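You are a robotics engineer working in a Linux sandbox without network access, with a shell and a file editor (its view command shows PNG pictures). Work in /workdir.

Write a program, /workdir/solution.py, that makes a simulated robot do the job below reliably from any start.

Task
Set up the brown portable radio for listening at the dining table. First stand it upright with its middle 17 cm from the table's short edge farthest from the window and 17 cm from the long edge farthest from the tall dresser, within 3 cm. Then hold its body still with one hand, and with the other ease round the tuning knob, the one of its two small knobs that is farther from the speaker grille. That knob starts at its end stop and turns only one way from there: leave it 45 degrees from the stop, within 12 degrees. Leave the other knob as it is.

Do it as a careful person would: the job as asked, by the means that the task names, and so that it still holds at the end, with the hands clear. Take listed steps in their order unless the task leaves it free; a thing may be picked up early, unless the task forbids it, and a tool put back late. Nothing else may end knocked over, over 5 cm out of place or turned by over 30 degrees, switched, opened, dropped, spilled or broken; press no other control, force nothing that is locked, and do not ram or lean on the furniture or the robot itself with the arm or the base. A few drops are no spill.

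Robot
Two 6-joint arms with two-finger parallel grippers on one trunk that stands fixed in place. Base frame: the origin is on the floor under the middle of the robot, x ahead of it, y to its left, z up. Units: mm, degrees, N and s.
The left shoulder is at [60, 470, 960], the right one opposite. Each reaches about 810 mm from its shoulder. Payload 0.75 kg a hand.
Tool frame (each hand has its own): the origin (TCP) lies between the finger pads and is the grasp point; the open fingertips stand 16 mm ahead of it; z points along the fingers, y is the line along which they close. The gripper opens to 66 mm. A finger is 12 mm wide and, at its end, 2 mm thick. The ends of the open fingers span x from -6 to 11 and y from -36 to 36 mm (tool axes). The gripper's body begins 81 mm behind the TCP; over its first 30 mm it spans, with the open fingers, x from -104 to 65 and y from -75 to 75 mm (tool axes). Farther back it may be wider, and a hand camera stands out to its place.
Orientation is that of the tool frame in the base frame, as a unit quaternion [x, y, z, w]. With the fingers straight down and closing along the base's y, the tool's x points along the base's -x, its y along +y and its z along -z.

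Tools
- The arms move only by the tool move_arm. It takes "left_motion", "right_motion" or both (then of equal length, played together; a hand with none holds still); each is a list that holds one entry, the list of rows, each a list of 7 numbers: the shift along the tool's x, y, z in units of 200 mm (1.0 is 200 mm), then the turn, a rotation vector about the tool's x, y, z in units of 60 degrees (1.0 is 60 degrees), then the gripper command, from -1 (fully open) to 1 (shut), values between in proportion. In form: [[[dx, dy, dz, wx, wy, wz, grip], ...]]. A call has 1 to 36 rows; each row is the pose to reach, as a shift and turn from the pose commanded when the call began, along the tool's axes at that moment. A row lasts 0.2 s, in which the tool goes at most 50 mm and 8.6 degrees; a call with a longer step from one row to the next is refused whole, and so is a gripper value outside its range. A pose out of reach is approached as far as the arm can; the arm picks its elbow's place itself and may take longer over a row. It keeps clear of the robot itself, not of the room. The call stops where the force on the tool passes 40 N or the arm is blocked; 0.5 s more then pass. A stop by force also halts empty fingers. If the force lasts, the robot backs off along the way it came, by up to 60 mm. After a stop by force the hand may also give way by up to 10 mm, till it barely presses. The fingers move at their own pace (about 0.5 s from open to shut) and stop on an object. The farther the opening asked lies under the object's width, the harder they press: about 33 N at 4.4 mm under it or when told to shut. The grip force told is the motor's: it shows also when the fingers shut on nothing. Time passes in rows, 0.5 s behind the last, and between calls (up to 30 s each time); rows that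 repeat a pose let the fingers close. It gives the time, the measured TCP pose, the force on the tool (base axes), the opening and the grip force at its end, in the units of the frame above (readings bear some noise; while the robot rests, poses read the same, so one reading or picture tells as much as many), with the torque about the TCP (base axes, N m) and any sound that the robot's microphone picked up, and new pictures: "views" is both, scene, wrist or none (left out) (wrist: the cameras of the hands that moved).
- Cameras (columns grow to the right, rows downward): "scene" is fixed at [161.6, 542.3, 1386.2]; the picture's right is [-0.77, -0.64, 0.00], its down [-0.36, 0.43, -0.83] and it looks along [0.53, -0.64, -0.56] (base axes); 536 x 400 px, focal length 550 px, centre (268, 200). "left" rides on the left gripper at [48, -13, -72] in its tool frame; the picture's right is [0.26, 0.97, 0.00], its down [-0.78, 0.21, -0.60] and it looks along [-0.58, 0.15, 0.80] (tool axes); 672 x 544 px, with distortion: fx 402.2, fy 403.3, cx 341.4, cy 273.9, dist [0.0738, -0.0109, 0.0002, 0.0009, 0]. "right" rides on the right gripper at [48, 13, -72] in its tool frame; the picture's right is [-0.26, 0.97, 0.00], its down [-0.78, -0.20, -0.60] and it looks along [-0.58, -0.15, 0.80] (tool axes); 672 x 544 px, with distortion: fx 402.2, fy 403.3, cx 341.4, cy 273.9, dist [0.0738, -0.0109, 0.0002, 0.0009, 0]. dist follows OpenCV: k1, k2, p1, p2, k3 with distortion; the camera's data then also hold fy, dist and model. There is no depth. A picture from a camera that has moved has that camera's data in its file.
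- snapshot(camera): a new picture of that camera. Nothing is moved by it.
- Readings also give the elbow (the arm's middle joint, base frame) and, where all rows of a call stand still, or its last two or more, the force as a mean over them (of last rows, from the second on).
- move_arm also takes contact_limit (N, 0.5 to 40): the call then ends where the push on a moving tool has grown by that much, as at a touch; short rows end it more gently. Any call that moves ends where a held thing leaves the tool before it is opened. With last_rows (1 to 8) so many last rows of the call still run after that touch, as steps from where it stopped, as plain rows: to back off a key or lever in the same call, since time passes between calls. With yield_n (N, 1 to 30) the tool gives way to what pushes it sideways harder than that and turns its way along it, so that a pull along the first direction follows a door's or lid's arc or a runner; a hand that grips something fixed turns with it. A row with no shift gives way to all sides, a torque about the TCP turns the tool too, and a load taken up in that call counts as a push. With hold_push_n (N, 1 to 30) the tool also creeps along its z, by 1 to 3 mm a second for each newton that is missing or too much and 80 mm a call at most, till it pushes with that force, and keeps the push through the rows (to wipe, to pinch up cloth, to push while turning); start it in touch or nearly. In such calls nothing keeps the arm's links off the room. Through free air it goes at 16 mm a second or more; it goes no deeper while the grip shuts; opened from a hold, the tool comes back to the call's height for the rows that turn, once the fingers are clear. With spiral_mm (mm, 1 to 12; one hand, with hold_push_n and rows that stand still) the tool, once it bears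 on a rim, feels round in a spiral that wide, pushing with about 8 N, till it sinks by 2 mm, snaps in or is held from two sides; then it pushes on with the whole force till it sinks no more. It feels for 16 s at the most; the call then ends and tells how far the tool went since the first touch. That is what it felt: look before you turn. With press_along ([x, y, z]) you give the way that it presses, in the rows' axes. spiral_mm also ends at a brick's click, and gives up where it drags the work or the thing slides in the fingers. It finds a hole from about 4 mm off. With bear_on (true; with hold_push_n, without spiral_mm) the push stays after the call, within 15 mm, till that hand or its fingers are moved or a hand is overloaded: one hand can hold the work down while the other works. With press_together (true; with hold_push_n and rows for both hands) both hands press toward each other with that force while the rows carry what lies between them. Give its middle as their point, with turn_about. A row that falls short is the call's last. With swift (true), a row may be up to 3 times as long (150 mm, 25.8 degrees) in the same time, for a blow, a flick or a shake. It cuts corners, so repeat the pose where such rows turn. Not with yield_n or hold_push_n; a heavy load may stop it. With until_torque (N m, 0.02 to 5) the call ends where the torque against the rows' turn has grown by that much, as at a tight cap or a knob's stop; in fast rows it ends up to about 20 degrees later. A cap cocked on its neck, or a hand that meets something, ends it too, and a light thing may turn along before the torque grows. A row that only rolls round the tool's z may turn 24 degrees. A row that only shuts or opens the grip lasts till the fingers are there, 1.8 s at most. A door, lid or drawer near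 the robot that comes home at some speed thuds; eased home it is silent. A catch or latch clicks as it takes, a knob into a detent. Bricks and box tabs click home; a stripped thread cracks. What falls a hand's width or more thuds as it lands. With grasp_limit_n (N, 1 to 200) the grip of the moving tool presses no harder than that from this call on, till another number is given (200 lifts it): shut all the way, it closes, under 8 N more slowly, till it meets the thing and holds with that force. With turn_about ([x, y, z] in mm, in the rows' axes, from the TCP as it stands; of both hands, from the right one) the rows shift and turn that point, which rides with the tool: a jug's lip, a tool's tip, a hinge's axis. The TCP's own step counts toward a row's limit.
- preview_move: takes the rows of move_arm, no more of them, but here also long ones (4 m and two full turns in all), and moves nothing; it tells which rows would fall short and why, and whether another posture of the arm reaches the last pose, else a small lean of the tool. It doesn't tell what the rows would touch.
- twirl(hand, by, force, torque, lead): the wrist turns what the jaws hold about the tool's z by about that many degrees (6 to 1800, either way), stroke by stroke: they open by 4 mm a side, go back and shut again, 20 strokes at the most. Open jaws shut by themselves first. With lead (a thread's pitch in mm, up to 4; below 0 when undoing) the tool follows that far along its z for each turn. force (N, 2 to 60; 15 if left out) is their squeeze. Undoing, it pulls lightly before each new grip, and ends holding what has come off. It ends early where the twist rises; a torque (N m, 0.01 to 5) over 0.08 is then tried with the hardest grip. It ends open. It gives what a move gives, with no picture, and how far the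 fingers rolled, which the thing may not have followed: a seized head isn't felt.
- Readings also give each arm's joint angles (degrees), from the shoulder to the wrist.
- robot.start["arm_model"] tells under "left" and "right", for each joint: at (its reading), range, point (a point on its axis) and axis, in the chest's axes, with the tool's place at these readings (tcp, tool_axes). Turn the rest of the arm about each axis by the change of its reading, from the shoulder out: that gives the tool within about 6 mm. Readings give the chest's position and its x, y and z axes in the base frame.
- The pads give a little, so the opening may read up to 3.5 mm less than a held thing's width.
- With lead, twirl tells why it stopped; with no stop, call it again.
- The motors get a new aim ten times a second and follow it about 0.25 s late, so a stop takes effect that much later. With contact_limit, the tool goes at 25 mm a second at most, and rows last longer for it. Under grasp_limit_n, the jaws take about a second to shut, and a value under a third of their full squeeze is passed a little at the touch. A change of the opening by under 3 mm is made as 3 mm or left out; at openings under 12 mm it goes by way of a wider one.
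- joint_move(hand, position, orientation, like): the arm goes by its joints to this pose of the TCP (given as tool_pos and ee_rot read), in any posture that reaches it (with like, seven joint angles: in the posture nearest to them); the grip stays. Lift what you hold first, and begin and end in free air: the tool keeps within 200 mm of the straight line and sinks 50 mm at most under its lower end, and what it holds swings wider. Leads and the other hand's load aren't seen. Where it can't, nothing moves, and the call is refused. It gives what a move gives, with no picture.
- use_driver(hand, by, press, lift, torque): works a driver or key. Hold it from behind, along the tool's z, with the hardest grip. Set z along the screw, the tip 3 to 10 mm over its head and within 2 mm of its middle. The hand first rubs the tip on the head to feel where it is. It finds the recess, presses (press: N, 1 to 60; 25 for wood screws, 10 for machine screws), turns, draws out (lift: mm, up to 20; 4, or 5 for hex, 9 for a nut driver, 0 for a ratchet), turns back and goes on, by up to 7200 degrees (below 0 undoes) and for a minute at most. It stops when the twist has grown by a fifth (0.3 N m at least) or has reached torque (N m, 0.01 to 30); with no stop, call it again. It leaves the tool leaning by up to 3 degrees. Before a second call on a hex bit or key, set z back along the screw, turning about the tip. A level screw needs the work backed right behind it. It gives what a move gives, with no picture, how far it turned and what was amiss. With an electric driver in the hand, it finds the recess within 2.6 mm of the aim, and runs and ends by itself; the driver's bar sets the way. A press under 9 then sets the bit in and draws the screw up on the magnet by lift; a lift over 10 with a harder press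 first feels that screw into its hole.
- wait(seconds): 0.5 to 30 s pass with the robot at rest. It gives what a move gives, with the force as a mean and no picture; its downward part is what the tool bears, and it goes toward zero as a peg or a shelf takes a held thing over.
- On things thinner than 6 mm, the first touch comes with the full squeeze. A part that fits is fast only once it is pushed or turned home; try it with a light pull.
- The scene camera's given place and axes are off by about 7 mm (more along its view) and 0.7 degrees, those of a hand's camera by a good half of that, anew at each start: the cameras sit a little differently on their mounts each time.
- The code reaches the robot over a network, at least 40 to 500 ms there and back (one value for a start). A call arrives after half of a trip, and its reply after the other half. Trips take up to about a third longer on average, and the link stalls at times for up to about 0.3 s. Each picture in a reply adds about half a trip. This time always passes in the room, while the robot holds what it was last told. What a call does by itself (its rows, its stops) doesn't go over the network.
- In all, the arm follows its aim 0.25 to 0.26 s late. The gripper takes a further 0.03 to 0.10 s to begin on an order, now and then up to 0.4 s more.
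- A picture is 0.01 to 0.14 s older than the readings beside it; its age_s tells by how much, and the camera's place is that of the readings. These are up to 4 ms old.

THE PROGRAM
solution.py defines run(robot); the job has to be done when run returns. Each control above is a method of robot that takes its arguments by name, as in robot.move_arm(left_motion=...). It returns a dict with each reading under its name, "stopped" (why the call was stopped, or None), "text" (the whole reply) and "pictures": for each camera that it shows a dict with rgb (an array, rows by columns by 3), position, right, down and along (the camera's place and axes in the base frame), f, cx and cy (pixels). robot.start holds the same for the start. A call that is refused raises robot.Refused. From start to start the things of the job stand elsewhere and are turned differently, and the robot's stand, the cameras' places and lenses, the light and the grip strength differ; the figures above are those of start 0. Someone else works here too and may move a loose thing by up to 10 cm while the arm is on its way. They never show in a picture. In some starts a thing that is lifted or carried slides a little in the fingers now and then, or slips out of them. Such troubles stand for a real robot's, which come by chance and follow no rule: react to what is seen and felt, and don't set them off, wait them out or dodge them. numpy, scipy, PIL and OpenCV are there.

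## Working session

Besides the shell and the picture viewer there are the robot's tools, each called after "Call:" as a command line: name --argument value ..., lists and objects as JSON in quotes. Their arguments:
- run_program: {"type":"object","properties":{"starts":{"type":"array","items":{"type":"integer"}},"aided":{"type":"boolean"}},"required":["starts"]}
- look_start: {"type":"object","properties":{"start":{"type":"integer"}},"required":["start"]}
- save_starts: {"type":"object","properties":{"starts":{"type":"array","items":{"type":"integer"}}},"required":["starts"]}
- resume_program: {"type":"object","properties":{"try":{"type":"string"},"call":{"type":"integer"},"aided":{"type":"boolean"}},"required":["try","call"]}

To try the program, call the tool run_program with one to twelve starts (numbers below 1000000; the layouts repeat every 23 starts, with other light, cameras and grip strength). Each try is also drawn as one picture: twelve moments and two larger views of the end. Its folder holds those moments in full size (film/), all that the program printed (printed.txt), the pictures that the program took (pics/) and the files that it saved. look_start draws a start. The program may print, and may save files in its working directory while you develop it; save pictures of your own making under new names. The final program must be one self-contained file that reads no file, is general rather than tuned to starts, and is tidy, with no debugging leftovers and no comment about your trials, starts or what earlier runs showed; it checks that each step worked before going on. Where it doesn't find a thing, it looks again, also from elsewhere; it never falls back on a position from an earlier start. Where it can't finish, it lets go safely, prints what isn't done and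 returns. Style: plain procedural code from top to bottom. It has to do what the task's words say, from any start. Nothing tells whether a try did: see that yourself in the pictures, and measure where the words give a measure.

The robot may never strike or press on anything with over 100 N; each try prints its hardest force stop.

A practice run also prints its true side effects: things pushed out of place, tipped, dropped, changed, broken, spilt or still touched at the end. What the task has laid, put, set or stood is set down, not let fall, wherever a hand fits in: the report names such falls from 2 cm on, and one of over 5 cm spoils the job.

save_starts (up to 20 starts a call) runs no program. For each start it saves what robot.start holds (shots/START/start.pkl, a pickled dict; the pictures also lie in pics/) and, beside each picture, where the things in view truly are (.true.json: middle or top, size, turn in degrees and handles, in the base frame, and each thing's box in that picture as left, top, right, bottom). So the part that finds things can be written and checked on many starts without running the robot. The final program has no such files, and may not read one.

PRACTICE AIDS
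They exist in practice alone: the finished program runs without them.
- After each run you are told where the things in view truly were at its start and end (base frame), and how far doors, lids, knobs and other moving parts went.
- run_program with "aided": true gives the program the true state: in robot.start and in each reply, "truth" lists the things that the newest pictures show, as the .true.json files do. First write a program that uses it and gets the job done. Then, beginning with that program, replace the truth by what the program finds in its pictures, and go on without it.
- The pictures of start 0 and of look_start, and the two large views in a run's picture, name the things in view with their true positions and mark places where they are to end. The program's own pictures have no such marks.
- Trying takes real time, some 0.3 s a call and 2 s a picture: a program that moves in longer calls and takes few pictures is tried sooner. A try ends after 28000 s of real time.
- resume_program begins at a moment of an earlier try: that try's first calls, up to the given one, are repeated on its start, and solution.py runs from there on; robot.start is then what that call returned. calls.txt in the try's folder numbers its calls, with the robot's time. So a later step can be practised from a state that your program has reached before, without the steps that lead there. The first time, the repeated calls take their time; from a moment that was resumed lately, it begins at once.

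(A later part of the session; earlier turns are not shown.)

```bash
cd /workdir && cat solution.py | sed -n 1,560p
```

```text
"""Stand the radio near the table's corner, hold it, and turn its tuning knob by 45 degrees.

Lengths are in mm and angles in degrees. A pose is a 4 x 4 matrix. The radio's frame has its
origin on the table under its middle, x toward its back, y toward the grille's end and z up.
"""
import cv2
import numpy as np
from scipy.optimize import least_squares
from scipy.spatial.transform import Rotation

# The job.
FROM_EDGES = 170.0
KNOB_TURN = 45.0

# The room: the robot stands at the table's corner that is farthest from window and dresser.
TABLE_Z = 760.0
TABLE_RIM = 22.0  # how much of the top's side shows as wood from beyond the edge

# The radio.
BODY_LOW, BODY_HIGH = np.array([-43.5, -130.0, 8.5]), np.array([43.5, 130.0, 155.7])
BODY_ROUNDING = 21.0
FRONT_X = -43.8
GRILLE = (-44.8, -18.3, 112.9, 27.2, 137.1)  # x, then from and to in y and in z
DISPLAY = (-43.2, -108.5, -41.9, 98.8, 131.0)
TUNING_KNOB, VOLUME_KNOB = np.array([-57.3, -98.7, 56.0]), np.array([-57.3, -51.7, 56.0])  # faces
KNOB_RADIUS, KNOB_FOOT_RADIUS = 13.1, 12.8
HANDLE_Z, HANDLE_RADIUS, HANDLE_HALF = 183.0, 5.0, 68.0  # its straight part

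# The robot.
HANDS = ("left", "right")
SIDE = {"left": 1, "right": -1}
SHOULDER = {hand: np.array([60.0, 470.0 * side, 960.0]) for hand, side in SIDE.items()}
UPPER_ARM, FOREARM, HAND_LENGTH = 306.0, 300.0, 200.0
# The arm's swing, the shoulder's rise and the elbow's bend: N m a degree, and N m each way.
STIFFNESS = np.array([2.3, 2.4, 4.6])
FRICTION = np.array([[0.3, 3.9, 1.5], [-0.3, -2.0, -1.8]])
HOLDING_TORQUE = 7.0  # N m: the shoulder neither sinks under the radio nor trips the force stop
WIDE_OPEN = 66.0
# A finger's outline in tool axes, y counted outward from its pad: back, tip and inner edge.
FINGER = np.array([[14.2, 14.3, -14.0], [8.7, 1.8, 14.0], [8.7, 0.0, 14.0], [-1.1, 0.0, 14.0],
                   [-19.1, 5.1, -34.0]])

# How the work is done.
# The left hand's x, y and z, and how far it is turned inward and raised; the right one mirrors it.
LOOKOUTS = ((160, 220, 1150, 53, 16), (190, 140, 1170, 25, 20), (210, 300, 1170, 65, 10))
FINAL_YAWS = np.arange(0, 56, 2.5)  # the front toward the right arm, which turns the knob
GRIP_LEANS = np.array([(front, side) for front in range(0, 61, 5) for side in range(-10, 36, 5)])
HANDLE_IN_FINGERS = np.array([3.0, 0.0, -1.0])
HANDLE_OPENING = 34.0
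KEEP_BACK = {"left": 0.19, "right": 0.3}  # mm along the handle for each degree of sideways lean
LIFT = 19.0
PRESSING_TORQUES = np.array([0.0, -7.0, 3.0])  # about 8 N down, beyond the friction
HOLD_ASIDE, HOLD_Z = 40.0, 172.0  # the holding hand's place, with its fingertips on the body's top
KNOB_IN_FINGERS = np.array([4.0, 0.0, 9.0])
KNOB_OPENING = 39.0
KNOB_TORQUE = 0.6  # N m: more than this is taken for the stop

X, Y, Z = np.eye(3)
FINGERS_DOWN = np.diag([-1.0, 1.0, -1.0])
NO_ERROR = np.eye(3), np.zeros(3)


class GiveUp(Exception):
    """The job cannot be carried on."""


# ---------------------------------------------------------------- geometry

def unit(v):
    return v / np.linalg.norm(v, axis=-1, keepdims=True)


def turn(axis, degrees):
    vectors = np.multiply.outer(degrees, axis)
    matrices = Rotation.from_rotvec(vectors.reshape(-1, 3), degrees=True).as_matrix()
    return matrices.reshape(vectors.shape + (3,))


def pose(axes, place):
    place = np.asarray(place, float)
    result = np.zeros(np.broadcast_shapes(np.shape(axes)[:-2], place.shape[:-1]) + (4, 4))
    result[..., :3, :3], result[..., :3, 3], result[..., 3, 3] = axes, place, 1.0
    return result


def inverse(frame):
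    return np.linalg.inv(frame)


def carry_points(frame, points):
    return points @ np.swapaxes(frame[..., :3, :3], -1, -2) + frame[..., None, :3, 3]


def rotation_vector(axes):
    return Rotation.from_matrix(axes).as_rotvec(degrees=True)


def bearing(v):
    return np.degrees(np.arctan2(v[1], v[0]))


def upright(place, yaw):
    """The pose of a thing that stands on the table, or the poses of many."""
    return pose(turn(Z, yaw), np.insert(np.asarray(place, float)[..., :2], 2, TABLE_Z, -1))


def grid(*ranges):
    return np.stack(np.meshgrid(*ranges, indexing="ij"), -1).reshape(-1, len(ranges))


def segment(start, end, count, margin=0.08):
    """Points along a straight line, and its direction at each."""
    start, end = np.array(start, float), np.array(end, float)
    points = start + np.linspace(margin, 1 - margin, count)[:, None] * (end - start)
    return points, np.tile(unit(end - start), (count, 1))


def shifted(frame, shift):
    return pose(frame[..., :3, :3], frame[..., :3, 3] + shift)


def ahead_of(tool, distance):
    return shifted(tool, distance * tool[:3, 2])


def between(start, end, share):
    swing = rotation_vector(end[:3, :3] @ start[:3, :3].T)
    return pose(turn(swing, share) @ start[:3, :3], start[:3, 3] + share * (end[:3, 3] - start[:3, 3]))


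def apart(one, other):
    """The distance and the angle between two poses."""
    step = inverse(one) @ other
    return np.linalg.norm(step[:3, 3]), np.linalg.norm(rotation_vector(step[:3, :3]))


# ---------------------------------------------------------------- pictures

def make_view(picture):
    """An undistorted picture with its camera's pose and the cues that the searches use."""
    lens = np.array([[picture["f"], 0, picture["cx"] - 0.5],
                     [0, picture.get("fy", picture["f"]), picture["cy"] - 0.5], [0, 0, 1]])
    distortion = np.array(picture.get("dist", np.zeros(5)), float)
    rgb = np.ascontiguousarray(picture["rgb"][..., :3]).astype(np.float32)
    free = cv2.undistort(np.ones(rgb.shape[:2], np.float32), lens, distortion) > 0.99
    free = cv2.erode(free.astype(np.uint8), np.ones((7, 7), np.uint8), borderValue=0)
    rgb = cv2.GaussianBlur(cv2.undistort(rgb, lens, distortion), (0, 0), 0.7)
    brown = (rgb[..., 0] - rgb[..., 2]) / (rgb.sum(2) + 30)
    light = np.log(rgb + 15)
    axes = Rotation.from_matrix(np.array([picture[k] for k in ("right", "down", "along")]).T)
    return {"lens": lens, "camera": pose(axes.as_matrix(), picture["position"]), "free": free,
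            "brown": brown, "light": light, "wood": light[..., 0] + 2 * brown,
            "cues": np.dstack([3 * brown, light])}


def project(view, camera, points):
    """Pixels of points, for one camera pose or many, given in the points' frame."""
    local = (points - camera[..., None, :3, 3]) @ camera[..., :3, :3]
    flat = local[..., :2] / np.maximum(local[..., 2:], 1.0)
    flat[local[..., 2] < 5] = -9.0
    return flat * np.diag(view["lens"])[:2] + view["lens"][:2, 2]


def sample(image, pixels):
    """The picture's values between its pixels; zero outside it."""
    flat = pixels.reshape(-1, pixels.shape[-2], 2).astype(np.float32)
    parts = [cv2.remap(image, flat[i:i + 30000], None, cv2.INTER_LINEAR)
             for i in range(0, len(flat), 30000)]
    return np.concatenate(parts).reshape(pixels.shape[:-1] + image.shape[2:])


def edge_normals(view, camera, points, along, outward):
    pixels = project(view, camera, points)
    tangent = project(view, camera, points + 0.1 * along) - pixels
    normal = unit(tangent[:, ::-1] * [-1, 1] + 1e-9)
    side = ((project(view, camera, points + 0.1 * outward) - pixels) * normal).sum(1)
    return pixels, normal * np.where(side < 0, -1, 1)[:, None]


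def steps_across(image, pixels, normal, reach):
    """How much the picture rises across each point of an outline, at offsets up to reach."""
    offsets = np.arange(-np.ceil(reach) - 1.5, np.ceil(reach) + 1.6, 0.5)
    lines = pixels[:, None] + offsets[:, None] * normal[:, None]
    beside = 1.5 * (normal[:, ::-1] * [-1, 1])[:, None]
    profile = sum(sample(image, lines + k * beside) for k in (-1, 0, 1)) / 3
    return offsets[2:-2], profile[:, 4:] - profile[:, :-4]


def strongest(offsets, steps, reach):
    """Offset and height of the best step on each line; near ones are preferred."""
    best = np.clip(np.argmax(steps * np.exp(-0.5 * (offsets / reach) ** 2), 1), 1, len(offsets) - 2)
    before, peak, after = (steps[np.arange(len(best)), best + k] for k in (-1, 0, 1))
    fine = np.clip(0.5 * (before - after) / np.minimum(before - 2 * peak + after, -1e-6), -1, 1)
    return offsets[best] + 0.5 * fine, peak


def improve_camera(view, camera, expected, spread, points, normal, miss, weight):
    """One least-squares step that brings an outline onto its edges.

    spread tells how far the camera may be turned (3) and shifted (3) from the expected pose.
    """
    rays = points - camera[:3, 3]
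    local = rays @ camera[:3, :3]
    pull = normal * np.diag(view["lens"])[:2] / np.maximum(local[:, 2:], 1.0)
    pull = np.c_[pull, -(pull * local[:, :2]).sum(1) / np.maximum(local[:, 2], 1.0)]
    pull = pull @ camera[:3, :3].T
    slope = -np.c_[np.radians(np.cross(rays, pull)), pull]
    away = np.r_[rotation_vector(camera[:3, :3] @ expected[:3, :3].T), camera[:3, 3] - expected[:3, 3]]
    stiffness = 1 / np.square(spread)
    step = np.linalg.solve(slope.T * weight @ slope + np.diag(stiffness),
                           slope.T @ (weight * miss) - stiffness * away)
    turned = Rotation.from_rotvec(step[:3], degrees=True).as_matrix() @ camera[:3, :3]
    return pose(turned, camera[:3, 3] + step[3:])


# ---------------------------------------------------------------- the fingers in a hand's picture

def finger_corners(side, gap):
    return (FINGER + [0, gap / 2, 0]) * [1, side, 1]


def finger_outline(gap):
    parts = []
    for side in (1, -1):
        corners = finger_corners(side, gap)
        for a, b, count, out in ((1, 0, 14, (1, side, 0)), (2, 3, 8, (0, -side, 1)),
                                 (3, 4, 16, (-1, -side, 0))):
            parts.append((*segment(corners[a], corners[b], count), np.tile(out, (count, 1))))
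    return [np.vstack(part) for part in zip(*parts)]


def fit_mount(view, cues, nominal):
    """Where the camera sits on its hand, from where the grey fingers show in its mean picture."""
    points, along, outward = finger_outline(WIDE_OPEN)
    _, normal = edge_normals(view, nominal, points, along, outward)
    shifts = grid(np.arange(-11, 11.1), np.arange(-11, 11.1), np.arange(-18, 18.1, 2))
    shifts = shifts @ nominal[:3, :3].T
    pixels = project(view, pose(nominal[:3, :3], nominal[:3, 3] + shifts), points)
    brown = cv2.GaussianBlur(cues[..., 0], (0, 0), 1.5)
    contrast = sample(brown, pixels + 4 * normal) - sample(brown, pixels - 4 * normal)
    mount = pose(nominal[:3, :3], nominal[:3, 3] + shifts[np.argmax(np.tanh(contrast / 0.2).sum(1))])
    for reach in (6, 4, 3, 3):
        pixels, normal = edge_normals(view, mount, points, along, outward)
        offsets, steps = steps_across(cues, pixels, normal, reach)
        miss, height = strongest(offsets, np.linalg.norm(steps, axis=2), reach)
        weight = np.minimum(height / 0.3, 1) / (1 + (3 * miss / reach) ** 2) ** 2 / 4
        mount = improve_camera(view, mount, nominal, [0.25] * 3 + [4] * 3, points, normal, miss, weight)
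    return mount, np.mean((height > 0.1) & (np.abs(miss) < 2))


def hide_fingers(view, mount, gap):
    hidden = np.zeros_like(view["free"])
    for side in (1, -1):
        back, tip, corner, heel, inner = project(view, mount, finger_corners(side, gap))
        shape = [tip + 900 * unit(back - tip), tip, corner, heel, heel + 900 * unit(inner - heel)]
        cv2.fillPoly(hidden, [np.array(shape).astype(np.int32)], 1)
    view["free"][cv2.dilate(hidden, np.ones((11, 11), np.uint8)) > 0] = 0


# ---------------------------------------------------------------- finding the radio

def rims(centres, along, radius, eye):
    """The two lines where a round bar ends as seen from eye: points, directions and normals."""
    toward = eye - centres
    toward -= (toward * along).sum(1, keepdims=True) * along
    near = np.minimum(radius / np.linalg.norm(toward, axis=1, keepdims=True), 1)
    across = np.cross(along, unit(toward)) * np.sqrt(1 - near ** 2)
    normal = np.vstack([near * unit(toward) + across, near * unit(toward) - across])
    return np.tile(centres, (2, 1)) + radius * normal, np.tile(along, (2, 1)), normal


def radio_outline(eye):
    """The radio's edges that show from eye: points, directions, outward sides, and whether
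    each parts something grey from the brown front."""
    parts = []

    def add(points, along, outward, on_front, shows):
        outward = np.broadcast_to(outward, points.shape)
        parts.append((points[shows], along[shows], outward[shows], np.full(shows.sum(), on_front)))

    def facing(points):
        return -unit(eye - points)[:, 0]

    for (x, y0, y1, z0, z1), count in ((GRILLE, 14), (DISPLAY, 8)):
        for a, b, out in (((y0, z0), (y1, z0), -Z), ((y0, z1), (y1, z1), Z),
                          ((y0, z0), (y0, z1), -Y), ((y1, z0), (y1, z1), Y)):
            points, along = segment((x, *a), (x, *b), count)
            points[(eye - points) @ out > 0, 0] = FRONT_X
            add(points, along, out, True, facing(points) > 0.15)
    spokes = turn(X, np.arange(0, 360, 18)) @ Y
    for knob in (TUNING_KNOB, VOLUME_KNOB):
        foot = np.array([FRONT_X, *knob[1:]]) + KNOB_FOOT_RADIUS * spokes
        foot_shows = ((eye - foot) * spokes).sum(1, keepdims=True) > 0
        points = np.where(foot_shows, foot, knob + KNOB_RADIUS * spokes)
        add(points, np.cross(X, spokes), spokes, True, facing(points) > 0.15)
    low, high = BODY_LOW + BODY_ROUNDING, BODY_HIGH - BODY_ROUNDING
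    for axis, count in ((0, 5), (1, 18), (2, 10)):
        for signs in ((-1, -1), (-1, 1), (1, -1), (1, 1)):
            signs = np.insert(signs, axis, 0)
            ends = np.where(signs > 0, high, low), np.where(signs < 0, low, high)
            points, along, normal = rims(*segment(*ends, count, 0.03), BODY_ROUNDING, eye)
            add(points, along, normal, False, (normal * signs >= 0).all(1))
    bar = segment((0, -HANDLE_HALF, HANDLE_Z), (0, HANDLE_HALF, HANDLE_Z), 14, 0.02)
    points, along, normal = rims(*bar, HANDLE_RADIUS, eye)
    add(points, along, normal, False, (normal[:, 2] > 0) & (eye[2] > BODY_HIGH[2]))
    return [np.concatenate(part) for part in zip(*parts)]


def follow_outline(view, camera, expected, spread, reaches):
    """Refines a camera pose in the radio's frame; also counts the front's edges that agree."""
    for reach in reaches:
        points, along, outward, on_front = radio_outline(camera[:3, 3])
        pixels, normal = edge_normals(view, camera, points, along, outward)
        shows = sample(view["free"], pixels) > 0
        offsets, steps = steps_across(view["cues"], pixels, normal, reach)
        steps = np.where(on_front[:, None], 1.5 * steps[..., 0] + 0.2 * steps[..., 1],
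                         0.6 * np.linalg.norm(steps, axis=2))
        miss, height = strongest(offsets, steps, reach)
        found = shows & (height > 0.06)
        weight = found * np.minimum(height / 0.2, 1) * np.where(on_front, 1, 0.5)
        weight *= 1 / (1 + (2.5 * miss / reach) ** 2) ** 2 / max(1.5, reach / 3) ** 2
        camera = improve_camera(view, camera, expected, spread, points, normal, miss, weight)
    agreeing = np.sum(found & on_front & (np.abs(miss) < 0.6 * reach))
    return {"camera": camera, "edges": agreeing, "share": agreeing / max(np.sum(shows & on_front), 1)}


def front_likeness(view, cameras):
    """For many camera poses, how well the picture shows grey grille and knobs on a brown front."""
    grey = [grid([-44], np.linspace(-8, 103, 6), np.linspace(38, 127, 5))]
    grey += [knob + 6 * grid([1], [-1, 0, 1], [-1, 0, 1]) for knob in (TUNING_KNOB, VOLUME_KNOB)]
    brown = [grid([-43], [-29], np.linspace(30, 135, 10)), grid([-43], np.linspace(-112, -40, 9), [85]),
             grid([-43], [-75], [40, 56, 70]), grid([-41], [-120, 122], np.linspace(30, 135, 7)),
             grid([-41], np.linspace(-105, 105, 9), [20, 146])]
    points = np.vstack(grey + brown)
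    label = np.where(np.arange(len(points)) < len(np.vstack(grey)), -1.0, 1.0)
    soft = np.clip(cv2.GaussianBlur(view["brown"], (0, 0), 1.5), 0.03, 0.33)
    scores = []
    for batch in np.array_split(cameras, len(cameras) // 4000 + 1):
        pixels = project(view, batch, points)
        shows = sample(view["free"], pixels).astype(np.float32)
        count = shows.sum(1, keepdims=True) + 1e-6
        seen, wanted = (shows * (v - (shows * v).sum(1, keepdims=True) / count)
                        for v in (sample(soft, pixels), label))
        spread = np.sqrt(((seen ** 2).sum(1) + 0.1) * ((wanted ** 2).sum(1) + 1))
        match = (seen * wanted).sum(1) / spread
        ahead = unit(batch[:, :3, 3] - [-43, 0, 80])[:, 0] < -0.15
        scores.append(match * (count[:, 0] / len(points)) ** 0.3 * ahead)
    return np.concatenate(scores)


def best_of(view, cameras, tilt_spread, tries):
    """Refines the likeliest of the camera poses; gives the radio's pose as this camera sees it."""
    scores = front_likeness(view, cameras)
    marks = project(view, cameras, np.array([TUNING_KNOB, [-44, 110, 135], [-44, -18, 28]]))
    best = None
    for _ in range(tries):
        pick = np.argmax(scores)
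        size = view["lens"][0, 0] / np.linalg.norm(cameras[pick, :3, 3] - [-43, 0, 80])
        scores[np.linalg.norm(marks - marks[pick], axis=2).max(1) < 12 * size] = -1
        level = view["camera"].copy()
        level[:3, :3] = turn(Z, bearing(cameras[pick, :3, 0]) - bearing(level[:3, 0])) @ level[:3, :3]
        level[:3, 3] = *cameras[pick, :2, 3], view["camera"][2, 3] - TABLE_Z
        fit = follow_outline(view, cameras[pick], level, [tilt_spread] * 2 + [30, 300, 300, 12],
                             np.maximum(size * np.array([12, 12, 9, 6, 4, 3, 2, 1.3, 1.3]), 2.5))
        if best is None or fit["edges"] * fit["share"] > best["edges"] * best["share"]:
            best = fit
        if best["edges"] >= 70 and best["share"] > 0.85:
            break
    best["radio"] = view["camera"] @ inverse(best["camera"])
    best["sure"] = best["edges"] >= (45 if size < 1.5 else 30) and best["share"] > 0.65
    return best


def search_radio(view, tilt_spread):
    """Looks for the radio all over the near part of the table."""
    places = grid(np.arange(280, 800, 10), np.arange(-330, 420, 10), np.arange(-72, 73, 12))
    radios = pose(turn(Z, places[:, 2]), np.c_[places[:, :2], np.full(len(places), TABLE_Z)])
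    return best_of(view, inverse(radios) @ view["camera"], tilt_spread, 10)


def refind_radio(view, radio):
    """Looks for the radio about where it was, allowing for the hand's unknown lean."""
    camera = inverse(radio) @ view["camera"]
    changes = grid(np.arange(-9, 9.1), np.arange(-9, 9.1), [-6, -3, 0, 3, 6], [-0.08, 0, 0.08])
    leans = Rotation.from_rotvec(changes[:, :3], degrees=True).as_matrix()
    places = camera[:3, 3] + changes[:, 3:] * (camera[:3, 3] - [-43, -30, 80])
    return best_of(view, pose(camera[:3, :3] @ leans, places), 3.5, 6)


# ---------------------------------------------------------------- finding the table's corner

def table_top(view, camera, radio, points):
    """How much like wood the picture is at points of the table's plane, and whether they show."""
    shows = view["free"].copy()
    box = carry_points(radio, grid([-65, 50], [-137, 137], [0, HANDLE_Z + 10]))
    hull = cv2.convexHull(project(view, camera, box).clip(-5000, 5000).astype(np.int32))
    cv2.fillConvexPoly(shows, hull, 0)
    pixels = project(view, camera, points.reshape(-1, 3)).reshape(points.shape[:-1] + (2,))
    return sample(view["wood"], pixels), sample(shows, pixels).astype(np.float32)


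def corner_search(sights, radio):
    """The corner that best parts wood from floor. Its x and y axes run along the table's edges."""
    cell = 5.0
    ticks = np.arange(-560, 400, cell)
    plane = np.c_[grid(ticks, ticks), np.zeros(len(ticks) ** 2)]
    best = (-np.inf, None)
    for yaw in np.arange(-75, -14, 2.5):
        frame = upright(radio[:3, 3], yaw)
        points = carry_points(frame, plane).reshape(len(ticks), len(ticks), 3)
        edges = np.zeros((2,) + points.shape[:2])
        for view, camera in sights:
            wood, shows = table_top(view, camera, radio, points)
            for k, (w, s) in enumerate(((wood, shows), (wood.T, shows.T))):
                inside, outside = (np.median([np.roll(w, -n * way, 1) for n in (1, 2, 3, 5, 7)], 0)
                                   for way in (1, -1))
                step = np.tanh((inside - outside) / 0.5) * s * np.roll(s, 5, 1) * np.roll(s, -5, 1)
                total = np.cumsum(step[::-1], 0)[::-1]
                total[:-90] -= total[90:]
                total[15:] -= np.maximum(np.cumsum(step, 0)[15:] - np.cumsum(step, 0)[:-15], 0)
                edges[k] += total.T if k else total
        score = np.sqrt(np.maximum(edges, 0)).sum(0) * (ticks[:, None] < -20) * (ticks < -20)
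        i, j = np.unravel_index(np.argmax(score), score.shape)
        if score[i, j] > best[0]:
            best = (score[i, j], upright(points[i, j], yaw))
    return best[1]


def evenness(sights, radio, corner):
    """The share of the surface inside a corner that is as even as a table's top."""
    steps = np.arange(20, 320, 6.0)
    points = carry_points(corner, grid(steps, steps, [0])).reshape(len(steps), len(steps), 3)
    even = []
    for view, camera in sights:
        wood, shows = table_top(view, camera, radio, points)
        patch = np.ones((5, 5), np.uint8)
        contrast = cv2.dilate(wood, patch) - cv2.erode(wood, patch)
        even += list(contrast[cv2.erode(shows, patch) > 0] < 0.5)
    return np.mean(even) if even else 0.0


def find_corner(sights, radio):
    """The table's near corner from (view, camera pose) pairs, or None if an edge is not clear."""
    corner = corner_search(sights, radio)
    lengths = np.arange(15, 450, 8.0)
    for reach in (16, 10, 6):
        offsets = np.arange(-reach - 8, reach + 8.1)
        slopes, misses, weights, shown, agreeing = [], [], [], np.zeros(2), np.zeros(2)
        for view, camera in sights:
            for k, (along, inward) in enumerate(((X, Y), (Y, X))):
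                eye = (inverse(corner) @ camera)[:3, 3]
                rim = max(-eye @ inward, 0) * TABLE_RIM / (eye[2] + TABLE_RIM)
                lines = lengths[:, None, None] * along + (offsets[:, None] - rim) * inward
                wood, shows = table_top(view, camera, radio, carry_points(corner, lines))
                wood = cv2.blur(wood, (1, 3))
                sums = cv2.blur(wood, (7, 1))
                steps = sums[:, 12:-4] - sums[:, 4:-12]
                miss, height = strongest(offsets[8:-8], steps, reach)
                good = (shows.min(1) > 0) & (height > 0.12)
                shown[k] += np.sum(shows.min(1) > 0)
                agreeing[k] += np.sum(good & (np.abs(miss) < 5))
                slopes.append(np.c_[np.tile(inward[:2], (len(lengths), 1)), lengths * (1 - 2 * k)])
                misses.append(miss)
                weights.append(good * np.minimum(height / 0.5, 1) / (1 + (miss / reach) ** 2)
                               / (1 + (rim / 4) ** 2))
        slope, miss, weight = (np.concatenate(part) for part in (slopes, misses, weights))
        step = np.linalg.solve(slope.T * weight @ slope + np.diag([1, 1, 1e4]), slope.T * weight @ miss)
        corner = corner @ pose(turn(Z, np.degrees(step[2])), [step[0], step[1], 0])
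    clear = np.all(agreeing >= np.maximum(0.4 * shown, 20)) and evenness(sights, radio, corner) > 0.75
    return corner if clear else None


def middle(radio):
    return ahead_of(radio, 90)[:3, 3]


def level(radio):
    """The nearest pose in which the radio stands upright on the table."""
    return upright(middle(radio), bearing(radio[:3, 1]) - 90)


# ---------------------------------------------------------------- the arms

def wrist(tool):
    return tool[..., :3, 3] - HAND_LENGTH * tool[..., :3, 2]


def from_wrist(axes, place):
    return pose(axes, place + HAND_LENGTH * axes[:, 2])


def arm_angles(hand, tool):
    """The arm's bearing, the upper arm's rise and the elbow's bend for a pose of the tool."""
    x, y, z = np.moveaxis(wrist(tool) - SHOULDER[hand], -1, 0)
    cosine = (x * x + y * y + z * z - UPPER_ARM ** 2 - FOREARM ** 2) / (2 * UPPER_ARM * FOREARM)
    bend = np.arccos(np.clip(cosine, -1, 1))
    rise = np.arctan2(z, np.hypot(x, y)) + np.arctan2(np.sin(bend), UPPER_ARM / FOREARM + np.cos(bend))
    return np.degrees(np.stack([np.arctan2(y, x), rise, bend], -1))


def forearm(hand, angles):
    """The pose of the forearm's end, with x along the forearm."""
    upper = turn(Z, angles[..., 0]) @ turn(Y, -angles[..., 1])
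    axes = upper @ turn(Y, angles[..., 2])
    return pose(axes, SHOULDER[hand] + UPPER_ARM * upper[..., 0] + FOREARM * axes[..., 0])


def wrist_angles(hand, tool):
    """How far the hand is bent down from the forearm, and how far that bend is rolled aside."""
    pointing = (inverse(forearm(hand, arm_angles(hand, tool))) @ tool)[..., :3, 2]
    return np.degrees([np.arccos(pointing[..., 0]), np.arctan2(pointing[..., 1], -pointing[..., 2])])


def strain(hand, tools):
    """How awkward poses are: the arm near full stretch, the hand in line with the forearm, or
    the forearm rolled far round."""
    elbow, (bend, roll) = arm_angles(hand, tools)[..., 2], wrist_angles(hand, tools)
    return ((np.maximum(58 - elbow, 0) ** 2 + np.maximum(27 - bend, 0) ** 2) / 4
            + np.maximum(np.abs(roll) - 50, 0))


# ---------------------------------------------------------------- moving the arms

def new_rig(robot):
    """All that is known about the robot: its readings, commands, cameras and the hands' errors."""
    rig = {"robot": robot, "now": robot.start, "aims": {}, "sags": {}, "mounts": {}, "watchers": {},
           "opening": dict.fromkeys(HANDS, WIDE_OPEN), "errors": dict.fromkeys(HANDS, NO_ERROR)}
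    for hand in HANDS:
        note_aim(rig, hand, read_pose(rig, hand), free=True)
    return rig


def read_pose(rig, hand):
    axes = Rotation.from_quat(rig["now"][hand + "_ee_rot"]).as_matrix()
    return pose(axes, rig["now"][hand + "_tool_pos"])


def true_pose(rig, hand):
    """Where the hand is, by its reading and the error that its last look has shown."""
    (lean, offset), reading = rig["errors"][hand], read_pose(rig, hand)
    return from_wrist(lean @ reading[:3, :3], wrist(reading) + offset)


def reading_for(rig, hand, tool):
    lean, offset = rig["errors"][hand]
    return from_wrist(lean.T @ tool[:3, :3], wrist(tool) - offset)


def lead_of(rig, hand):
    """By how much the command is ahead of each of the arm's three angles."""
    return arm_angles(hand, rig["aims"][hand]) - arm_angles(hand, read_pose(rig, hand))


def arm_torques(rig, hand):
    """With how many N m the motors drive each of the arm's three angles, friction included."""
    place, force = wrist(read_pose(rig, hand)), np.array(rig["now"][hand + "_ft_force"])
    across = unit(np.cross(place - SHOULDER[hand], Z))
    levers = place - [SHOULDER[hand], SHOULDER[hand], rig["now"][hand + "_elbow"]]
    return (np.cross(force, levers) * [Z, across, -across]).sum(1) / 1000
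```

```bash
cd /workdir && cat solution.py | sed -n 560,1115p
```

```text
def cut_short(rig):
    """Whether the last move ended early: by a stop, or where an arm could reach no farther."""
    return bool(rig["now"]["stopped"]) or "out of reach" in rig["now"]["text"]


def note_aim(rig, hand, aim, free):
    """Keeps the hand's command. A free hand also shows the sag: the leads that give no torque."""
    rig["aims"][hand] = read_pose(rig, hand) if cut_short(rig) else aim
    if free or cut_short(rig):
        rig["sags"][hand] = lead_of(rig, hand) - arm_torques(rig, hand) / STIFFNESS


def moving_leads(rig, hand, tool):
    """The leads that overcome each joint's friction near that pose, upward and downward."""
    stretch = np.linalg.norm((wrist(tool) - SHOULDER[hand])[:2])
    upward, downward = rig["sags"][hand] + FRICTION * [1, 0.3 + stretch / 750, 1] / STIFFNESS
    return np.array([np.maximum(upward, lead_of(rig, hand)), np.minimum(downward, lead_of(rig, hand))])


def send(rig, aims, moving_freely=False, **options):
    """Commands each hand through its list of poses; tells whether the move was cut short."""
    for hand, path in aims.items():
        steps = inverse(rig["aims"][hand]) @ np.array(path)
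        grip = np.full(len(steps), 1 - 2 * rig["opening"][hand] / WIDE_OPEN)
        rows = np.c_[steps[:, :3, 3] / 200, rotation_vector(steps[:, :3, :3]) / 60, grip]
        options[hand + "_motion"] = [rows.round(6).tolist()]
    rig["now"] = rig["robot"].move_arm(**options)
    for hand, path in aims.items():
        note_aim(rig, hand, path[-1], moving_freely and rig["opening"][hand] >= HANDLE_OPENING)
    return cut_short(rig)


def play(rig, paths, push=None, **options):
    """Runs the hands through true poses; tells whether the move was cut short.

    Friction holds a joint until its command leads it far enough, so each joint is led the way
    that it has to go. Where a hand bears on something, push changes its leads instead.
    """
    aims = {}
    for hand, path in paths.items():
        tools = np.array([read_pose(rig, hand)] * 3 + [reading_for(rig, hand, tool) for tool in path])
        angles, leads, way = arm_angles(hand, tools), [lead_of(rig, hand)], np.zeros(3)
        for row in range(1, len(tools)):
            if push is None:
                ahead = angles[min(row + 4, len(tools) - 1)] - angles[row - 1]
                way = np.where(np.abs(ahead) > 0.15, np.sign(ahead), way)
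                change = np.select([way > 0, way < 0], moving_leads(rig, hand, tools[row]) - leads[-1])
            else:
                change = np.divide(push, len(tools) - 1)
            leads.append(leads[-1] + np.clip(change, -1.1, 1.1))
        forearms, on_forearm = forearm(hand, angles + leads), inverse(forearm(hand, angles)) @ tools
        twist = inverse(forearms[0]) @ rig["aims"][hand] @ inverse(on_forearm[0])
        aims[hand] = (forearms @ twist @ on_forearm)[1:]
    return send(rig, aims, push is None, **options)


def glide(rig, goals, pace=1.0, push=None):
    """Moves the hands straight to their goals, starting and ending softly; tells if cut short."""
    starts = {hand: true_pose(rig, hand) for hand in goals}
    rows = max(np.max(np.divide(apart(starts[hand], goals[hand]), (21, 4))) for hand in goals)
    shares = np.linspace(0, 1, max(int(np.ceil(rows / pace)), 2) + 1)[1:]
    shares -= np.sin(2 * np.pi * shares) / (4 * np.pi)
    for part in np.array_split(shares, len(shares) // 34 + 1):
        paths = {hand: [between(starts[hand], goals[hand], share) for share in part] for hand in goals}
        if play(rig, paths, push):
            return True
    return False


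def reach(rig, goals, pace=1.0, within=10.0, tries=4):
    """Glides to the goals and corrects what is missing; tells whether the hands got there."""
    for _ in range(tries):
        if glide(rig, goals, pace):
            return False
        if all(apart(true_pose(rig, hand), goal)[0] < within for hand, goal in goals.items()):
            return True
    return all(apart(true_pose(rig, hand), goal)[0] < within + 4 for hand, goal in goals.items())


def hoist(rig, hand, target, torque=HOLDING_TORQUE):
    """Moves a loaded hand like a crane: the shoulder only holds, and the elbow sets the height."""
    angles, wanted = arm_angles(hand, read_pose(rig, hand)), reading_for(rig, hand, target)
    height = wrist(wanted)[2] - SHOULDER[hand][2] - UPPER_ARM * np.sin(np.radians(angles[1]))
    angles[0] = arm_angles(hand, wanted)[0]
    angles[2] = angles[1] - np.degrees(np.arcsin(np.clip(height / FOREARM, -1, 1)))
    push = np.clip(0.8 * (torque - arm_torques(rig, hand)[1]) / STIFFNESS[1], -2, 2)
    target = shifted(target, forearm(hand, angles)[:3, 3] - wrist(wanted))
    return glide(rig, {hand: target}, 0.3, [0, push, 0])


def bear(rig, hand, torques):
    """Leans on what the hand touches with these torques; tells whether they were reached."""
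    for tries_left in range(6, -1, -1):
        push = rig["sags"][hand] + torques / STIFFNESS - lead_of(rig, hand)
        if np.abs(push).max() < 0.3 or not tries_left:
            return np.abs(push).max() < 1
        play(rig, {hand: [true_pose(rig, hand)] * 2}, np.clip(push, -1.5, 1.5))


def set_opening(rig, hand, opening):
    """Opens or shuts the fingers and gives the gap that they come to."""
    rig["opening"][hand] = opening
    send(rig, {hand: [rig["aims"][hand]] * 2})
    return rig["now"][hand + "_finger_gap"]


def swing_to(rig, hand, tool, bend):
    """Goes by the joints, with the wrist bent down about that far; tells whether it got there."""
    reading = reading_for(rig, hand, tool)
    swing, rise, elbow = arm_angles(hand, reading)
    like = np.array([-SIDE[hand] * swing, 90 - rise, 0, elbow, 0, bend, 0]).tolist()
    orientation = Rotation.from_matrix(reading[:3, :3]).as_quat()
    try:
        rig["now"] = rig["robot"].joint_move(hand=hand, position=reading[:3, 3].tolist(),
                                             orientation=orientation.tolist(), like=like)
    except rig["robot"].Refused:
        return False
    note_aim(rig, hand, reading, free=True)
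    return not cut_short(rig)


# ---------------------------------------------------------------- looking

def take_view(rig, camera, far=False):
    """A new picture. Far views with open fingers also serve to find the camera's true mount."""
    view = make_view(rig["robot"].snapshot(camera=camera)["pictures"][camera])
    if camera in HANDS:
        tool, gap = read_pose(rig, camera), rig["now"][camera + "_finger_gap"]
        view["mount"] = learn_mount(rig, camera, view, inverse(tool) @ view["camera"],
                                    far and gap > WIDE_OPEN - 1)
        view["camera"] = true_pose(rig, camera) @ view["mount"]
        hide_fingers(view, view["mount"], gap)
    return view


def learn_mount(rig, hand, view, nominal, usable):
    known = rig["mounts"].setdefault(hand, {"mount": nominal, "quality": 0.0, "cues": []})
    if usable and (len(known["cues"]) < 2 or known["quality"] < 0.93):
        known["cues"].append(view["cues"])
        mount, quality = fit_mount(view, np.mean(known["cues"], 0), nominal)
        if quality > known["quality"] - 0.05:
            known.update(mount=mount, quality=quality)
    return known["mount"]


def place_hand(rig, hand, view, fit, radio):
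    """Learns how far the hand is from its reading, from where its camera sees the radio."""
    tool, reading = radio @ fit["camera"] @ inverse(view["mount"]), read_pose(rig, hand)
    rig["errors"][hand] = tool[:3, :3] @ reading[:3, :3].T, wrist(tool) - wrist(reading)


def sight_radio(rig, hand, radio, far=False):
    """Sets the hand right by the radio. Gives its view and fit, or None if the radio has gone."""
    view = take_view(rig, hand, far)
    fit = refind_radio(view, radio)
    jump = apart(true_pose(rig, hand), radio @ fit["camera"] @ inverse(view["mount"]))
    if not fit["sure"] or jump[0] > 70 or jump[1] > 13:
        return None
    place_hand(rig, hand, view, fit, radio)
    return view, fit


# ---------------------------------------------------------------- surveying the table

def lookout_pose(hand, lookout):
    ahead, aside, height, inward, raised = lookout
    axes = turn(Z, -inward * SIDE[hand]) @ turn(Y, -raised) @ FINGERS_DOWN
    return pose(axes, [ahead, aside * SIDE[hand], height])


def locate(views, fits):
    """The radio's pose that best agrees with all cameras, or None if they disagree.

    A hand's camera may point some degrees amiss, so its view is trusted only close to it.
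    """
    def misses(guess):
        result = []
        for camera, fit in fits.items():
            seen, given = upright(guess, guess[2]) @ fit["camera"], views[camera]["camera"]
            share, turn_spread = (1.0, 1.3) if camera == "scene" else (0.3, 3.0)
            trusted = np.r_[share * middle(inverse(fit["camera"])), 1]
            result += [*((seen - given) @ trusted)[:2] / 12,
                       rotation_vector(seen[:3, :3] @ given[:3, :3].T)[2] / turn_spread]
        return result

    first = level(next(iter(fits.values()))["radio"])
    best = least_squares(misses, [*first[:2, 3], bearing(first[:3, 0])])
    return upright(best.x, best.x[2]) if np.abs(best.fun).max() < 4 else None


def find_goal(sightings, radio):
    """The place at the right distance from the table's two edges, or None if they are not clear."""
    corner = find_corner([(view, radio @ fit["camera"]) for view, fit in sightings], radio)
    return None if corner is None else (corner @ [FROM_EDGES, FROM_EDGES, 0, 1])[:2]


def look_round(rig, last_goal):
    """Finds the radio and where it is to stand, from one pair of lookouts after the other.

    The table's edges may show from different lookouts. It stays put, so the goal has to agree
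    with the last look, which also serves if they show from none.
    """
    rig["errors"], rig["opening"] = dict.fromkeys(HANDS, NO_ERROR), dict.fromkeys(HANDS, WIDE_OPEN)
    sightings = []
    for number, lookout in enumerate(2 * LOOKOUTS):
        glide(rig, {hand: lookout_pose(hand, lookout) for hand in HANDS})
        views = {camera: take_view(rig, camera, far=True) for camera in ("scene",) + HANDS}
        fits = {camera: search_radio(view, 1.0 if camera == "scene" else 3.5)
                for camera, view in views.items()}
        fits = {camera: fit for camera, fit in fits.items() if fit["sure"]}
        radio = locate(views, fits) if any(hand in fits for hand in HANDS) else None
        if radio is None:
            continue
        rig["watchers"] = {camera: radio @ fit["camera"] for camera, fit in fits.items()}
        usable = HANDS if set(HANDS) <= set(fits) else fits
        sightings = sightings[-4:] + [(views[camera], fits[camera]) for camera in usable]
        goal = find_goal(sightings, radio)
        leeway = 50 + 12 * number
        if last_goal is not None and (goal is None or np.linalg.norm(goal - last_goal) > leeway):
            goal = last_goal if number >= len(LOOKOUTS) else None
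        if goal is not None:
            for hand in set(HANDS) & set(fits):
                place_hand(rig, hand, views[hand], fits[hand], radio)
            return radio, goal
    raise GiveUp("the radio and the table's corner were not both found")


def watch(rig, busy, radio):
    """The radio's pose as a camera that has stood still sees it, or None if none sees it.

    One picture tells distances poorly, so the radio is taken to be at its expected height.
    """
    for camera in sorted(set(rig["watchers"]) - {busy}):
        view = take_view(rig, camera)
        view["camera"] = rig["watchers"][camera]
        fit = refind_radio(view, radio)
        if not fit["sure"]:
            fit = search_radio(view, 1.0)
        if fit["sure"]:
            seen, expected = middle(fit["radio"]), middle(radio)
            ray = seen - view["camera"][:3, 3]
            return shifted(fit["radio"], ray * (expected[2] - seen[2]) / ray[2])
    return None


def has_moved(rig, busy, radio):
    seen = watch(rig, busy, radio)
    return seen is not None and np.any(np.greater(apart(level(seen), radio), (9, 5)))


def hangs_askew(rig, busy, radio):
    seen = watch(rig, busy, radio)
    return seen is not None and seen[2, 2] < np.cos(np.radians(8))


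# ---------------------------------------------------------------- taking the radio by its handle

def handle_grip(hand, forward, sideways):
    """The tool's pose on the middle of the handle, leaning in from the front and from the side.

    Slanted fingers bear nearer their tips, so they keep back a little for the radio to hang level.
    """
    side = SIDE[hand]
    axes = turn(Y, -forward) @ turn(X, -sideways * side) @ turn(Z, -90 * side) @ FINGERS_DOWN
    on_handle = HANDLE_Z * Z + np.multiply.outer(KEEP_BACK[hand] * sideways * side, Y)
    return pose(axes, on_handle - axes @ HANDLE_IN_FINGERS)


def looking_pose(rig, hand, radio, grip):
    """An easy pose, turned little from the grip, in which the hand's camera sees the radio's front."""
    mount, choices = rig["mounts"][hand]["mount"], []
    ray = grip[:3, :3] @ mount[:3, :3] @ unit(np.array([0, -0.25, 1]))
    for aside, farther in grid(np.arange(5, 66, 5), [0, 50, 100]):
        eye = turn(Z, -aside * SIDE[hand]) @ [-230 - farther, 0, 340]
        wanted = unit([-43, -10, 100] - eye)
        axes = turn(unit(np.cross(ray, wanted)), np.degrees(np.arccos(ray @ wanted))) @ grip[:3, :3]
        tool = radio @ pose(axes, eye - axes @ mount[:3, 3])
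        if wanted[0] > 0.2:
            choices.append((strain(hand, tool) + abs(aside - 35) + farther / 4, aside, farther, tool))
    return min(choices)[-1]


def reach_handle(rig, hand, radio, grip):
    """Takes a close look at the radio and brings the open fingers round its handle.

    Gives False, with the hand clear of it, if the radio is no longer where it was.
    """
    reach(rig, {hand: looking_pose(rig, hand, radio, grip)}, within=25)
    if not sight_radio(rig, hand, radio, far=True):
        return False
    rig["opening"][hand] = HANDLE_OPENING
    hover = ahead_of(radio @ grip, -45)
    if (reach(rig, {hand: shifted(hover, 25 * Z)}, within=25) and reach(rig, {hand: hover}, 0.5, 4)
            and not has_moved(rig, hand, radio)
            and reach(rig, {hand: shifted(radio @ grip, 1.5 * Z)}, 0.3, 2.5, 3)
            and not has_moved(rig, hand, radio)):
        return True
    let_go(rig, hand)
    return False


def let_go(rig, hand):
    """Takes the strain out of the arm, so that the hand does not jump, then opens and draws back."""
    bear(rig, hand, np.zeros(3))
    set_opening(rig, hand, HANDLE_OPENING)
    clear = shifted(ahead_of(true_pose(rig, hand), -55), 4 * Z)
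    glide(rig, {hand: clear}, 0.4)
    glide(rig, {hand: shifted(clear, [-30, 0, 60])})


# ---------------------------------------------------------------- carrying the radio

def swing_costs(starts, ends):
    """What it costs to carry the radio from each start to each end, by hand and grip.

    Under the radio's weight the shoulder cannot draw the arm in, so the wrist has to keep its
    distance from the shoulder: the radio comes nearer by turning round the wrist.
    """
    costs = []
    for hand in HANDS:
        tools = [poses[:, None] @ handle_grip(hand, *GRIP_LEANS.T) for poses in (starts, ends)]
        radii = [np.linalg.norm((wrist(t) - SHOULDER[hand])[..., :2], axis=-1) for t in tools]
        costs.append(np.maximum(strain(hand, tools[0])[:, None], strain(hand, tools[1]))
                     + 4 * np.abs(radii[0][:, None] - radii[1]) + np.abs(GRIP_LEANS) @ [0.5, 0.5])
    return np.stack(costs, 2)


def plan_carry(radio, goal):
    """The hand, its grip and where it sets the radio down: at the goal, or else on the way."""
    ends = upright(goal, FINAL_YAWS)
    liking = 0.7 * np.abs(FINAL_YAWS - 22) + [tuning_strain(end) for end in ends]
    costs = swing_costs(radio[None], ends)[0] + liking[:, None, None]
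    if costs.min() > 125:
        ways = grid(np.arange(-20, 101, 20), np.arange(-100, 101, 20), np.arange(-20, 51, 10))
        ways = ways[np.abs(ways[:, 1]) < ways[:, 0] + 21]
        halts = upright(goal + ways[:, :2], ways[:, 2])
        onward = (swing_costs(halts, ends).min((2, 3)) + liking).min(1)
        first = swing_costs(radio[None], halts)[0] + onward[:, None, None]
        if first.min() < costs.min():
            ends, costs = halts, first
    end, hand, grip = np.unravel_index(np.argmin(costs), costs.shape)
    if costs.min() > 450:
        raise GiveUp("the radio's handle is out of reach")
    return HANDS[hand], handle_grip(HANDS[hand], *GRIP_LEANS[grip]), ends[end]


def holds_handle(rig, hand):
    return 4 < rig["now"][hand + "_finger_gap"] < 18


def lower_radio(rig, hand, held):
    """Lowers the radio in short steps until it touches the table or all but does."""
    if not holds_handle(rig, hand):
        rig["now"] = rig["robot"].wait(seconds=0.5)
    for _ in range(7):
        above = true_pose(rig, hand)[2, 3] - held[2, 3]
        if above < 3 or arm_torques(rig, hand)[2] > 0.4 or not holds_handle(rig, hand):
            return
        if hoist(rig, hand, shifted(held, (above - 4) * Z), HOLDING_TORQUE - 1):
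            return


def carry_radio(rig, radio, goal):
    """Takes the radio by its handle, low over the table, toward the goal.

    If it slips, hangs askew or touches the table on the way, it is set down where it is.
    """
    hand, grip, end = plan_carry(radio, goal)
    if not reach_handle(rig, hand, radio, grip):
        return
    set_opening(rig, hand, 0.0)
    grip = inverse(radio) @ true_pose(rig, hand)
    legs = int(np.max(np.divide(apart(radio, end), (25, 8)))) + 1
    stations = [(0, 4), (0, 10), (0, LIFT - 3)] + [(leg / legs, LIFT) for leg in range(legs + 1)]
    place = radio
    for share, height in stations:
        if not holds_handle(rig, hand):
            break
        place = between(radio, end, share)
        if hoist(rig, hand, shifted(place @ grip, height * Z)):
            break
        if share > 0 and (arm_torques(rig, hand)[2] > 0.8
                          or hangs_askew(rig, hand, true_pose(rig, hand) @ inverse(grip))):
            break
    lower_radio(rig, hand, place @ grip)
    let_go(rig, hand)


# ---------------------------------------------------------------- holding the radio

def holding_grip(radio):
    """The easiest grip in which the left hand holds the radio still, and its strain."""
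    leans = np.arange(20, 51, 5)
    grips = shifted(handle_grip("left", 0, leans), HOLD_ASIDE * Y)
    strains = strain("left", radio @ grips) + leans / 2
    return grips[np.argmin(strains)], strains.min()


def tuning_strain(radio):
    """How awkward it is for the two arms to hold the radio and reach its knob where it stands."""
    elbow = arm_angles("right", radio @ knob_pose(0, 0))[2]
    yaw = bearing(radio[:3, 0])
    turned_away = max(yaw - bearing(radio[:3, 3] - SHOULDER["left"]) - 104, -8 - yaw, 0)
    return holding_grip(radio)[1] + max(58 - elbow, 0) ** 2 / 4 + 30 * turned_away


def hold_radio(rig, radio):
    """The left hand grips the handle and presses its fingertips on the body; tells if it does."""
    grip = holding_grip(radio)[0]
    if not reach_handle(rig, "left", radio, grip):
        return False
    set_opening(rig, "left", 17.0)
    pressing = radio @ ahead_of(grip, (HOLD_Z - grip[2, 3]) / grip[2, 2])
    glide(rig, {"left": pressing}, 0.2)
    presses = bear(rig, "left", PRESSING_TORQUES)
    set_opening(rig, "left", 0.0)
    if presses and holds_handle(rig, "left") and apart(true_pose(rig, "left"), pressing)[0] < 14:
        return True
    let_go(rig, "left")
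    return False


# ---------------------------------------------------------------- turning the knob

def knob_pose(roll, back):
    """The right hand, rolled about the tuning knob's axis and so far back from its grip on it."""
    axes = turn(X, roll) @ turn(Y, -64) @ FINGERS_DOWN
    return pose(axes, TUNING_KNOB + (2.5 - back) * X - axes @ KNOB_IN_FINGERS)


def pointer_angle(view, fit):
    """How far clockwise from upright the tuning knob's white mark stands, or None if it is unclear."""
    lines = grid(np.arange(-180, 180, 1.0), np.arange(-0.8, 0.81, 0.2))
    marks = grid([-0.4], [-2.4, -0.6, 0.6, 2.4], np.linspace(5.3, 10.8, 8))
    points = carry_points(pose(turn(X, lines[:, 0]), TUNING_KNOB), marks + lines[:, 1, None, None] * Y)
    pixels = project(view, fit["camera"], points.reshape(-1, 3)).reshape(len(lines), -1, 2)
    light = sample(view["light"].mean(2), pixels).reshape(len(lines), 4, -1)
    ridge = (light[:, 1:3].min(1) - light[:, ::3].max(1)).mean(1)
    best = ridge > 0.93 * ridge.max()
    if ridge.max() < 0.3:
        return None
    return np.degrees(np.angle(np.exp(1j * np.radians(lines[best, 0])).sum()))


def read_knob(rig, radio):
    """Looks at the tuning knob from a little way off and gives its mark's angle, or None."""
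    for back in (65, 85, 50):
        reach(rig, {"right": radio @ knob_pose(0, back)}, 0.6, 6, 3)
        seen = sight_radio(rig, "right", radio)
        angle = pointer_angle(*seen) if seen else None
        if angle is not None:
            return angle
    return None


def above_knob(back, above):
    """The right hand held level before the radio, so that its wrist is well bent up."""
    return pose(turn(Y, -90) @ FINGERS_DOWN, TUNING_KNOB + [-back, 0, above])


def come_before_knob(rig, radio):
    """Brings the right hand before the radio with its wrist bent up; tells if it sees the radio."""
    places = ((100, 220), (70, 220), (130, 180))
    if not any(swing_to(rig, "right", radio @ above_knob(*place), -50) for place in places):
        return False
    for back, above in ((130, 100), (130, 60), (100, 60)):
        if glide(rig, {"right": radio @ shifted(knob_pose(0, back), above * Z)}):
            break
        if sight_radio(rig, "right", radio, far=True):
            return True
    return False


def twist_knob(rig, radio, by):
    """Pinches the tuning knob, eases it round by that much and lets it go; tells if it had it."""
    rig["opening"]["right"], pinched = KNOB_OPENING, False
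    for back in (45, 30):
        reach(rig, {"right": radio @ knob_pose(-by / 2, back)}, 0.5, 2.5, 4)
        sight_radio(rig, "right", radio)
    if reach(rig, {"right": radio @ knob_pose(-by / 2, 0)}, 0.25, 2, 3):
        pinched = abs(set_opening(rig, "right", 0.0) - 2 * KNOB_RADIUS) < 6
        if pinched:
            axis = radio @ pose(np.eye(3), TUNING_KNOB)
            pinch = inverse(axis) @ true_pose(rig, "right")
            rolls = pose(turn(X, np.linspace(0, by, int(abs(by) / 2) + 2)[1:]), np.zeros(3))
            play(rig, {"right": axis @ rolls @ pinch}, until_torque=KNOB_TORQUE)
        set_opening(rig, "right", KNOB_OPENING)
    glide(rig, {"right": shifted(true_pose(rig, "right"), -35 * radio[:3, 0])}, 0.3)
    return pinched


def tune(rig, radio, knob):
    """Turns the tuning knob away from its stop; tells whether its mark shows the whole turn.

    knob keeps the mark's angle at the stop and the way that the knob turns. Clockwise is tried
    first, and the other way if the knob does not give.
    """
    pinched = False
    for attempts_left in range(5, -1, -1):
        angle = read_knob(rig, radio)
        if angle is None:
            return False
        turned = (angle - knob.setdefault("stop", angle) + 180) % 360 - 180
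        if pinched and abs(turned) < 5:
            knob["way"] = -knob["way"]
        missing = knob["way"] * KNOB_TURN - turned
        if abs(missing) < 5 or not attempts_left or not holds_handle(rig, "left"):
            return abs(missing) < 8
        pinched = twist_knob(rig, radio, np.clip(missing, -50, 50))


def leave_knob(rig, radio):
    """Takes the right hand back to its lookout, with its wrist as it was."""
    if rig["now"]["right_joint angles"][5] < 0:
        glide(rig, {"right": radio @ shifted(knob_pose(0, 130), 60 * Z)}, 0.6)
        glide(rig, {"right": radio @ above_knob(100, 220)})
        swing_to(rig, "right", lookout_pose("right", LOOKOUTS[0]), 90)


# ---------------------------------------------------------------- the job

def do_job(rig, done):
    """Looks and does the next step, until the radio stands at its place with its knob turned."""
    knob, goal = {"way": 1}, None
    for step in range(14):
        radio, goal = look_round(rig, goal)
        miss = np.linalg.norm(radio[:2, 3] - goal)
        done["placing"] = miss < (24 if done["tuning"] else 12 + step / 2)
        if all(done.values()):
            return miss
        if not done["placing"] or tuning_strain(radio) > 120:
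            carry_radio(rig, radio, goal)
        elif hold_radio(rig, radio):
            done["tuning"] = come_before_knob(rig, radio) and tune(rig, radio, knob)
            leave_knob(rig, radio)
            let_go(rig, "left")
    raise GiveUp("too many attempts have failed")


def run(robot):
    rig, done = new_rig(robot), {"placing": False, "tuning": False}
    try:
        for hand in HANDS:
            take_view(rig, hand, far=True)
        tools = {hand: true_pose(rig, hand) for hand in HANDS}
        glide(rig, {hand: shifted(tool, [-60, 0, 1100 - tool[2, 3]]) for hand, tool in tools.items()})
        miss = do_job(rig, done)
        print("Done: the radio stands %.0f mm from its place, with its tuning knob turned." % miss)
    except (GiveUp, robot.Refused) as why:
        left_undone = [step + " the radio" for step in done if not done[step]] or ["the last check"]
        print("Not done: %s, because %s" % (" and ".join(left_undone), why))
        for hand in ("right", "left"):
            if rig["opening"][hand] < HANDLE_OPENING:
                let_go(rig, hand)
```

```bash
cd /workdir && ls runs/027_start313 runs/027_start313/pics runs/027_start313/film; cat runs/027_start313/printed.txt
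```

```text
runs/027_start313:
calls.txt
film
film.png
pics
printed.txt
solution.py

runs/027_start313/film:
00_0s.png
01_15s.png
02_33s.png
03_43s.png
04_59s.png
05_76s.png
06_97s.png
07_117s.png
08_142s.png
09_158s.png
10_186s.png
11_198s.png

runs/027_start313/pics:
000_left.json
000_left.png
000_right.json
000_right.png
000_scene.json
000_scene.png
001_left.json
001_left.png
002_right.json
002_right.png
006_scene.json
006_scene.png
007_left.json
007_left.png
008_right.json
008_right.png
011_left.json
011_left.png
015_right.json
015_right.png
017_right.json
017_right.png
026_right.json
026_right.png
029_right.json
029_right.png
031_right.json
031_right.png
034_right.json
034_right.png
036_right.json
036_right.png
039_right.json
039_right.png
054_scene.json
054_scene.png
055_left.json
055_left.png
056_right.json
056_right.png
059_left.json
059_left.png
062_right.json
062_right.png
065_right.json
065_right.png
075_right.json
075_right.png
078_right.json
078_right.png
082_right.json
082_right.png
085_right.json
085_right.png
093_right.json
093_right.png
096_right.json
096_right.png
100_right.json
100_right.png
111_right.json
111_right.png
114_right.json
114_right.png
116_right.json
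116_right.png
124_right.json
124_right.png
137_scene.json
137_scene.png
138_left.json
138_left.png
139_right.json
139_right.png
Done: the radio stands 3 mm from its place, with its tuning knob turned.
```

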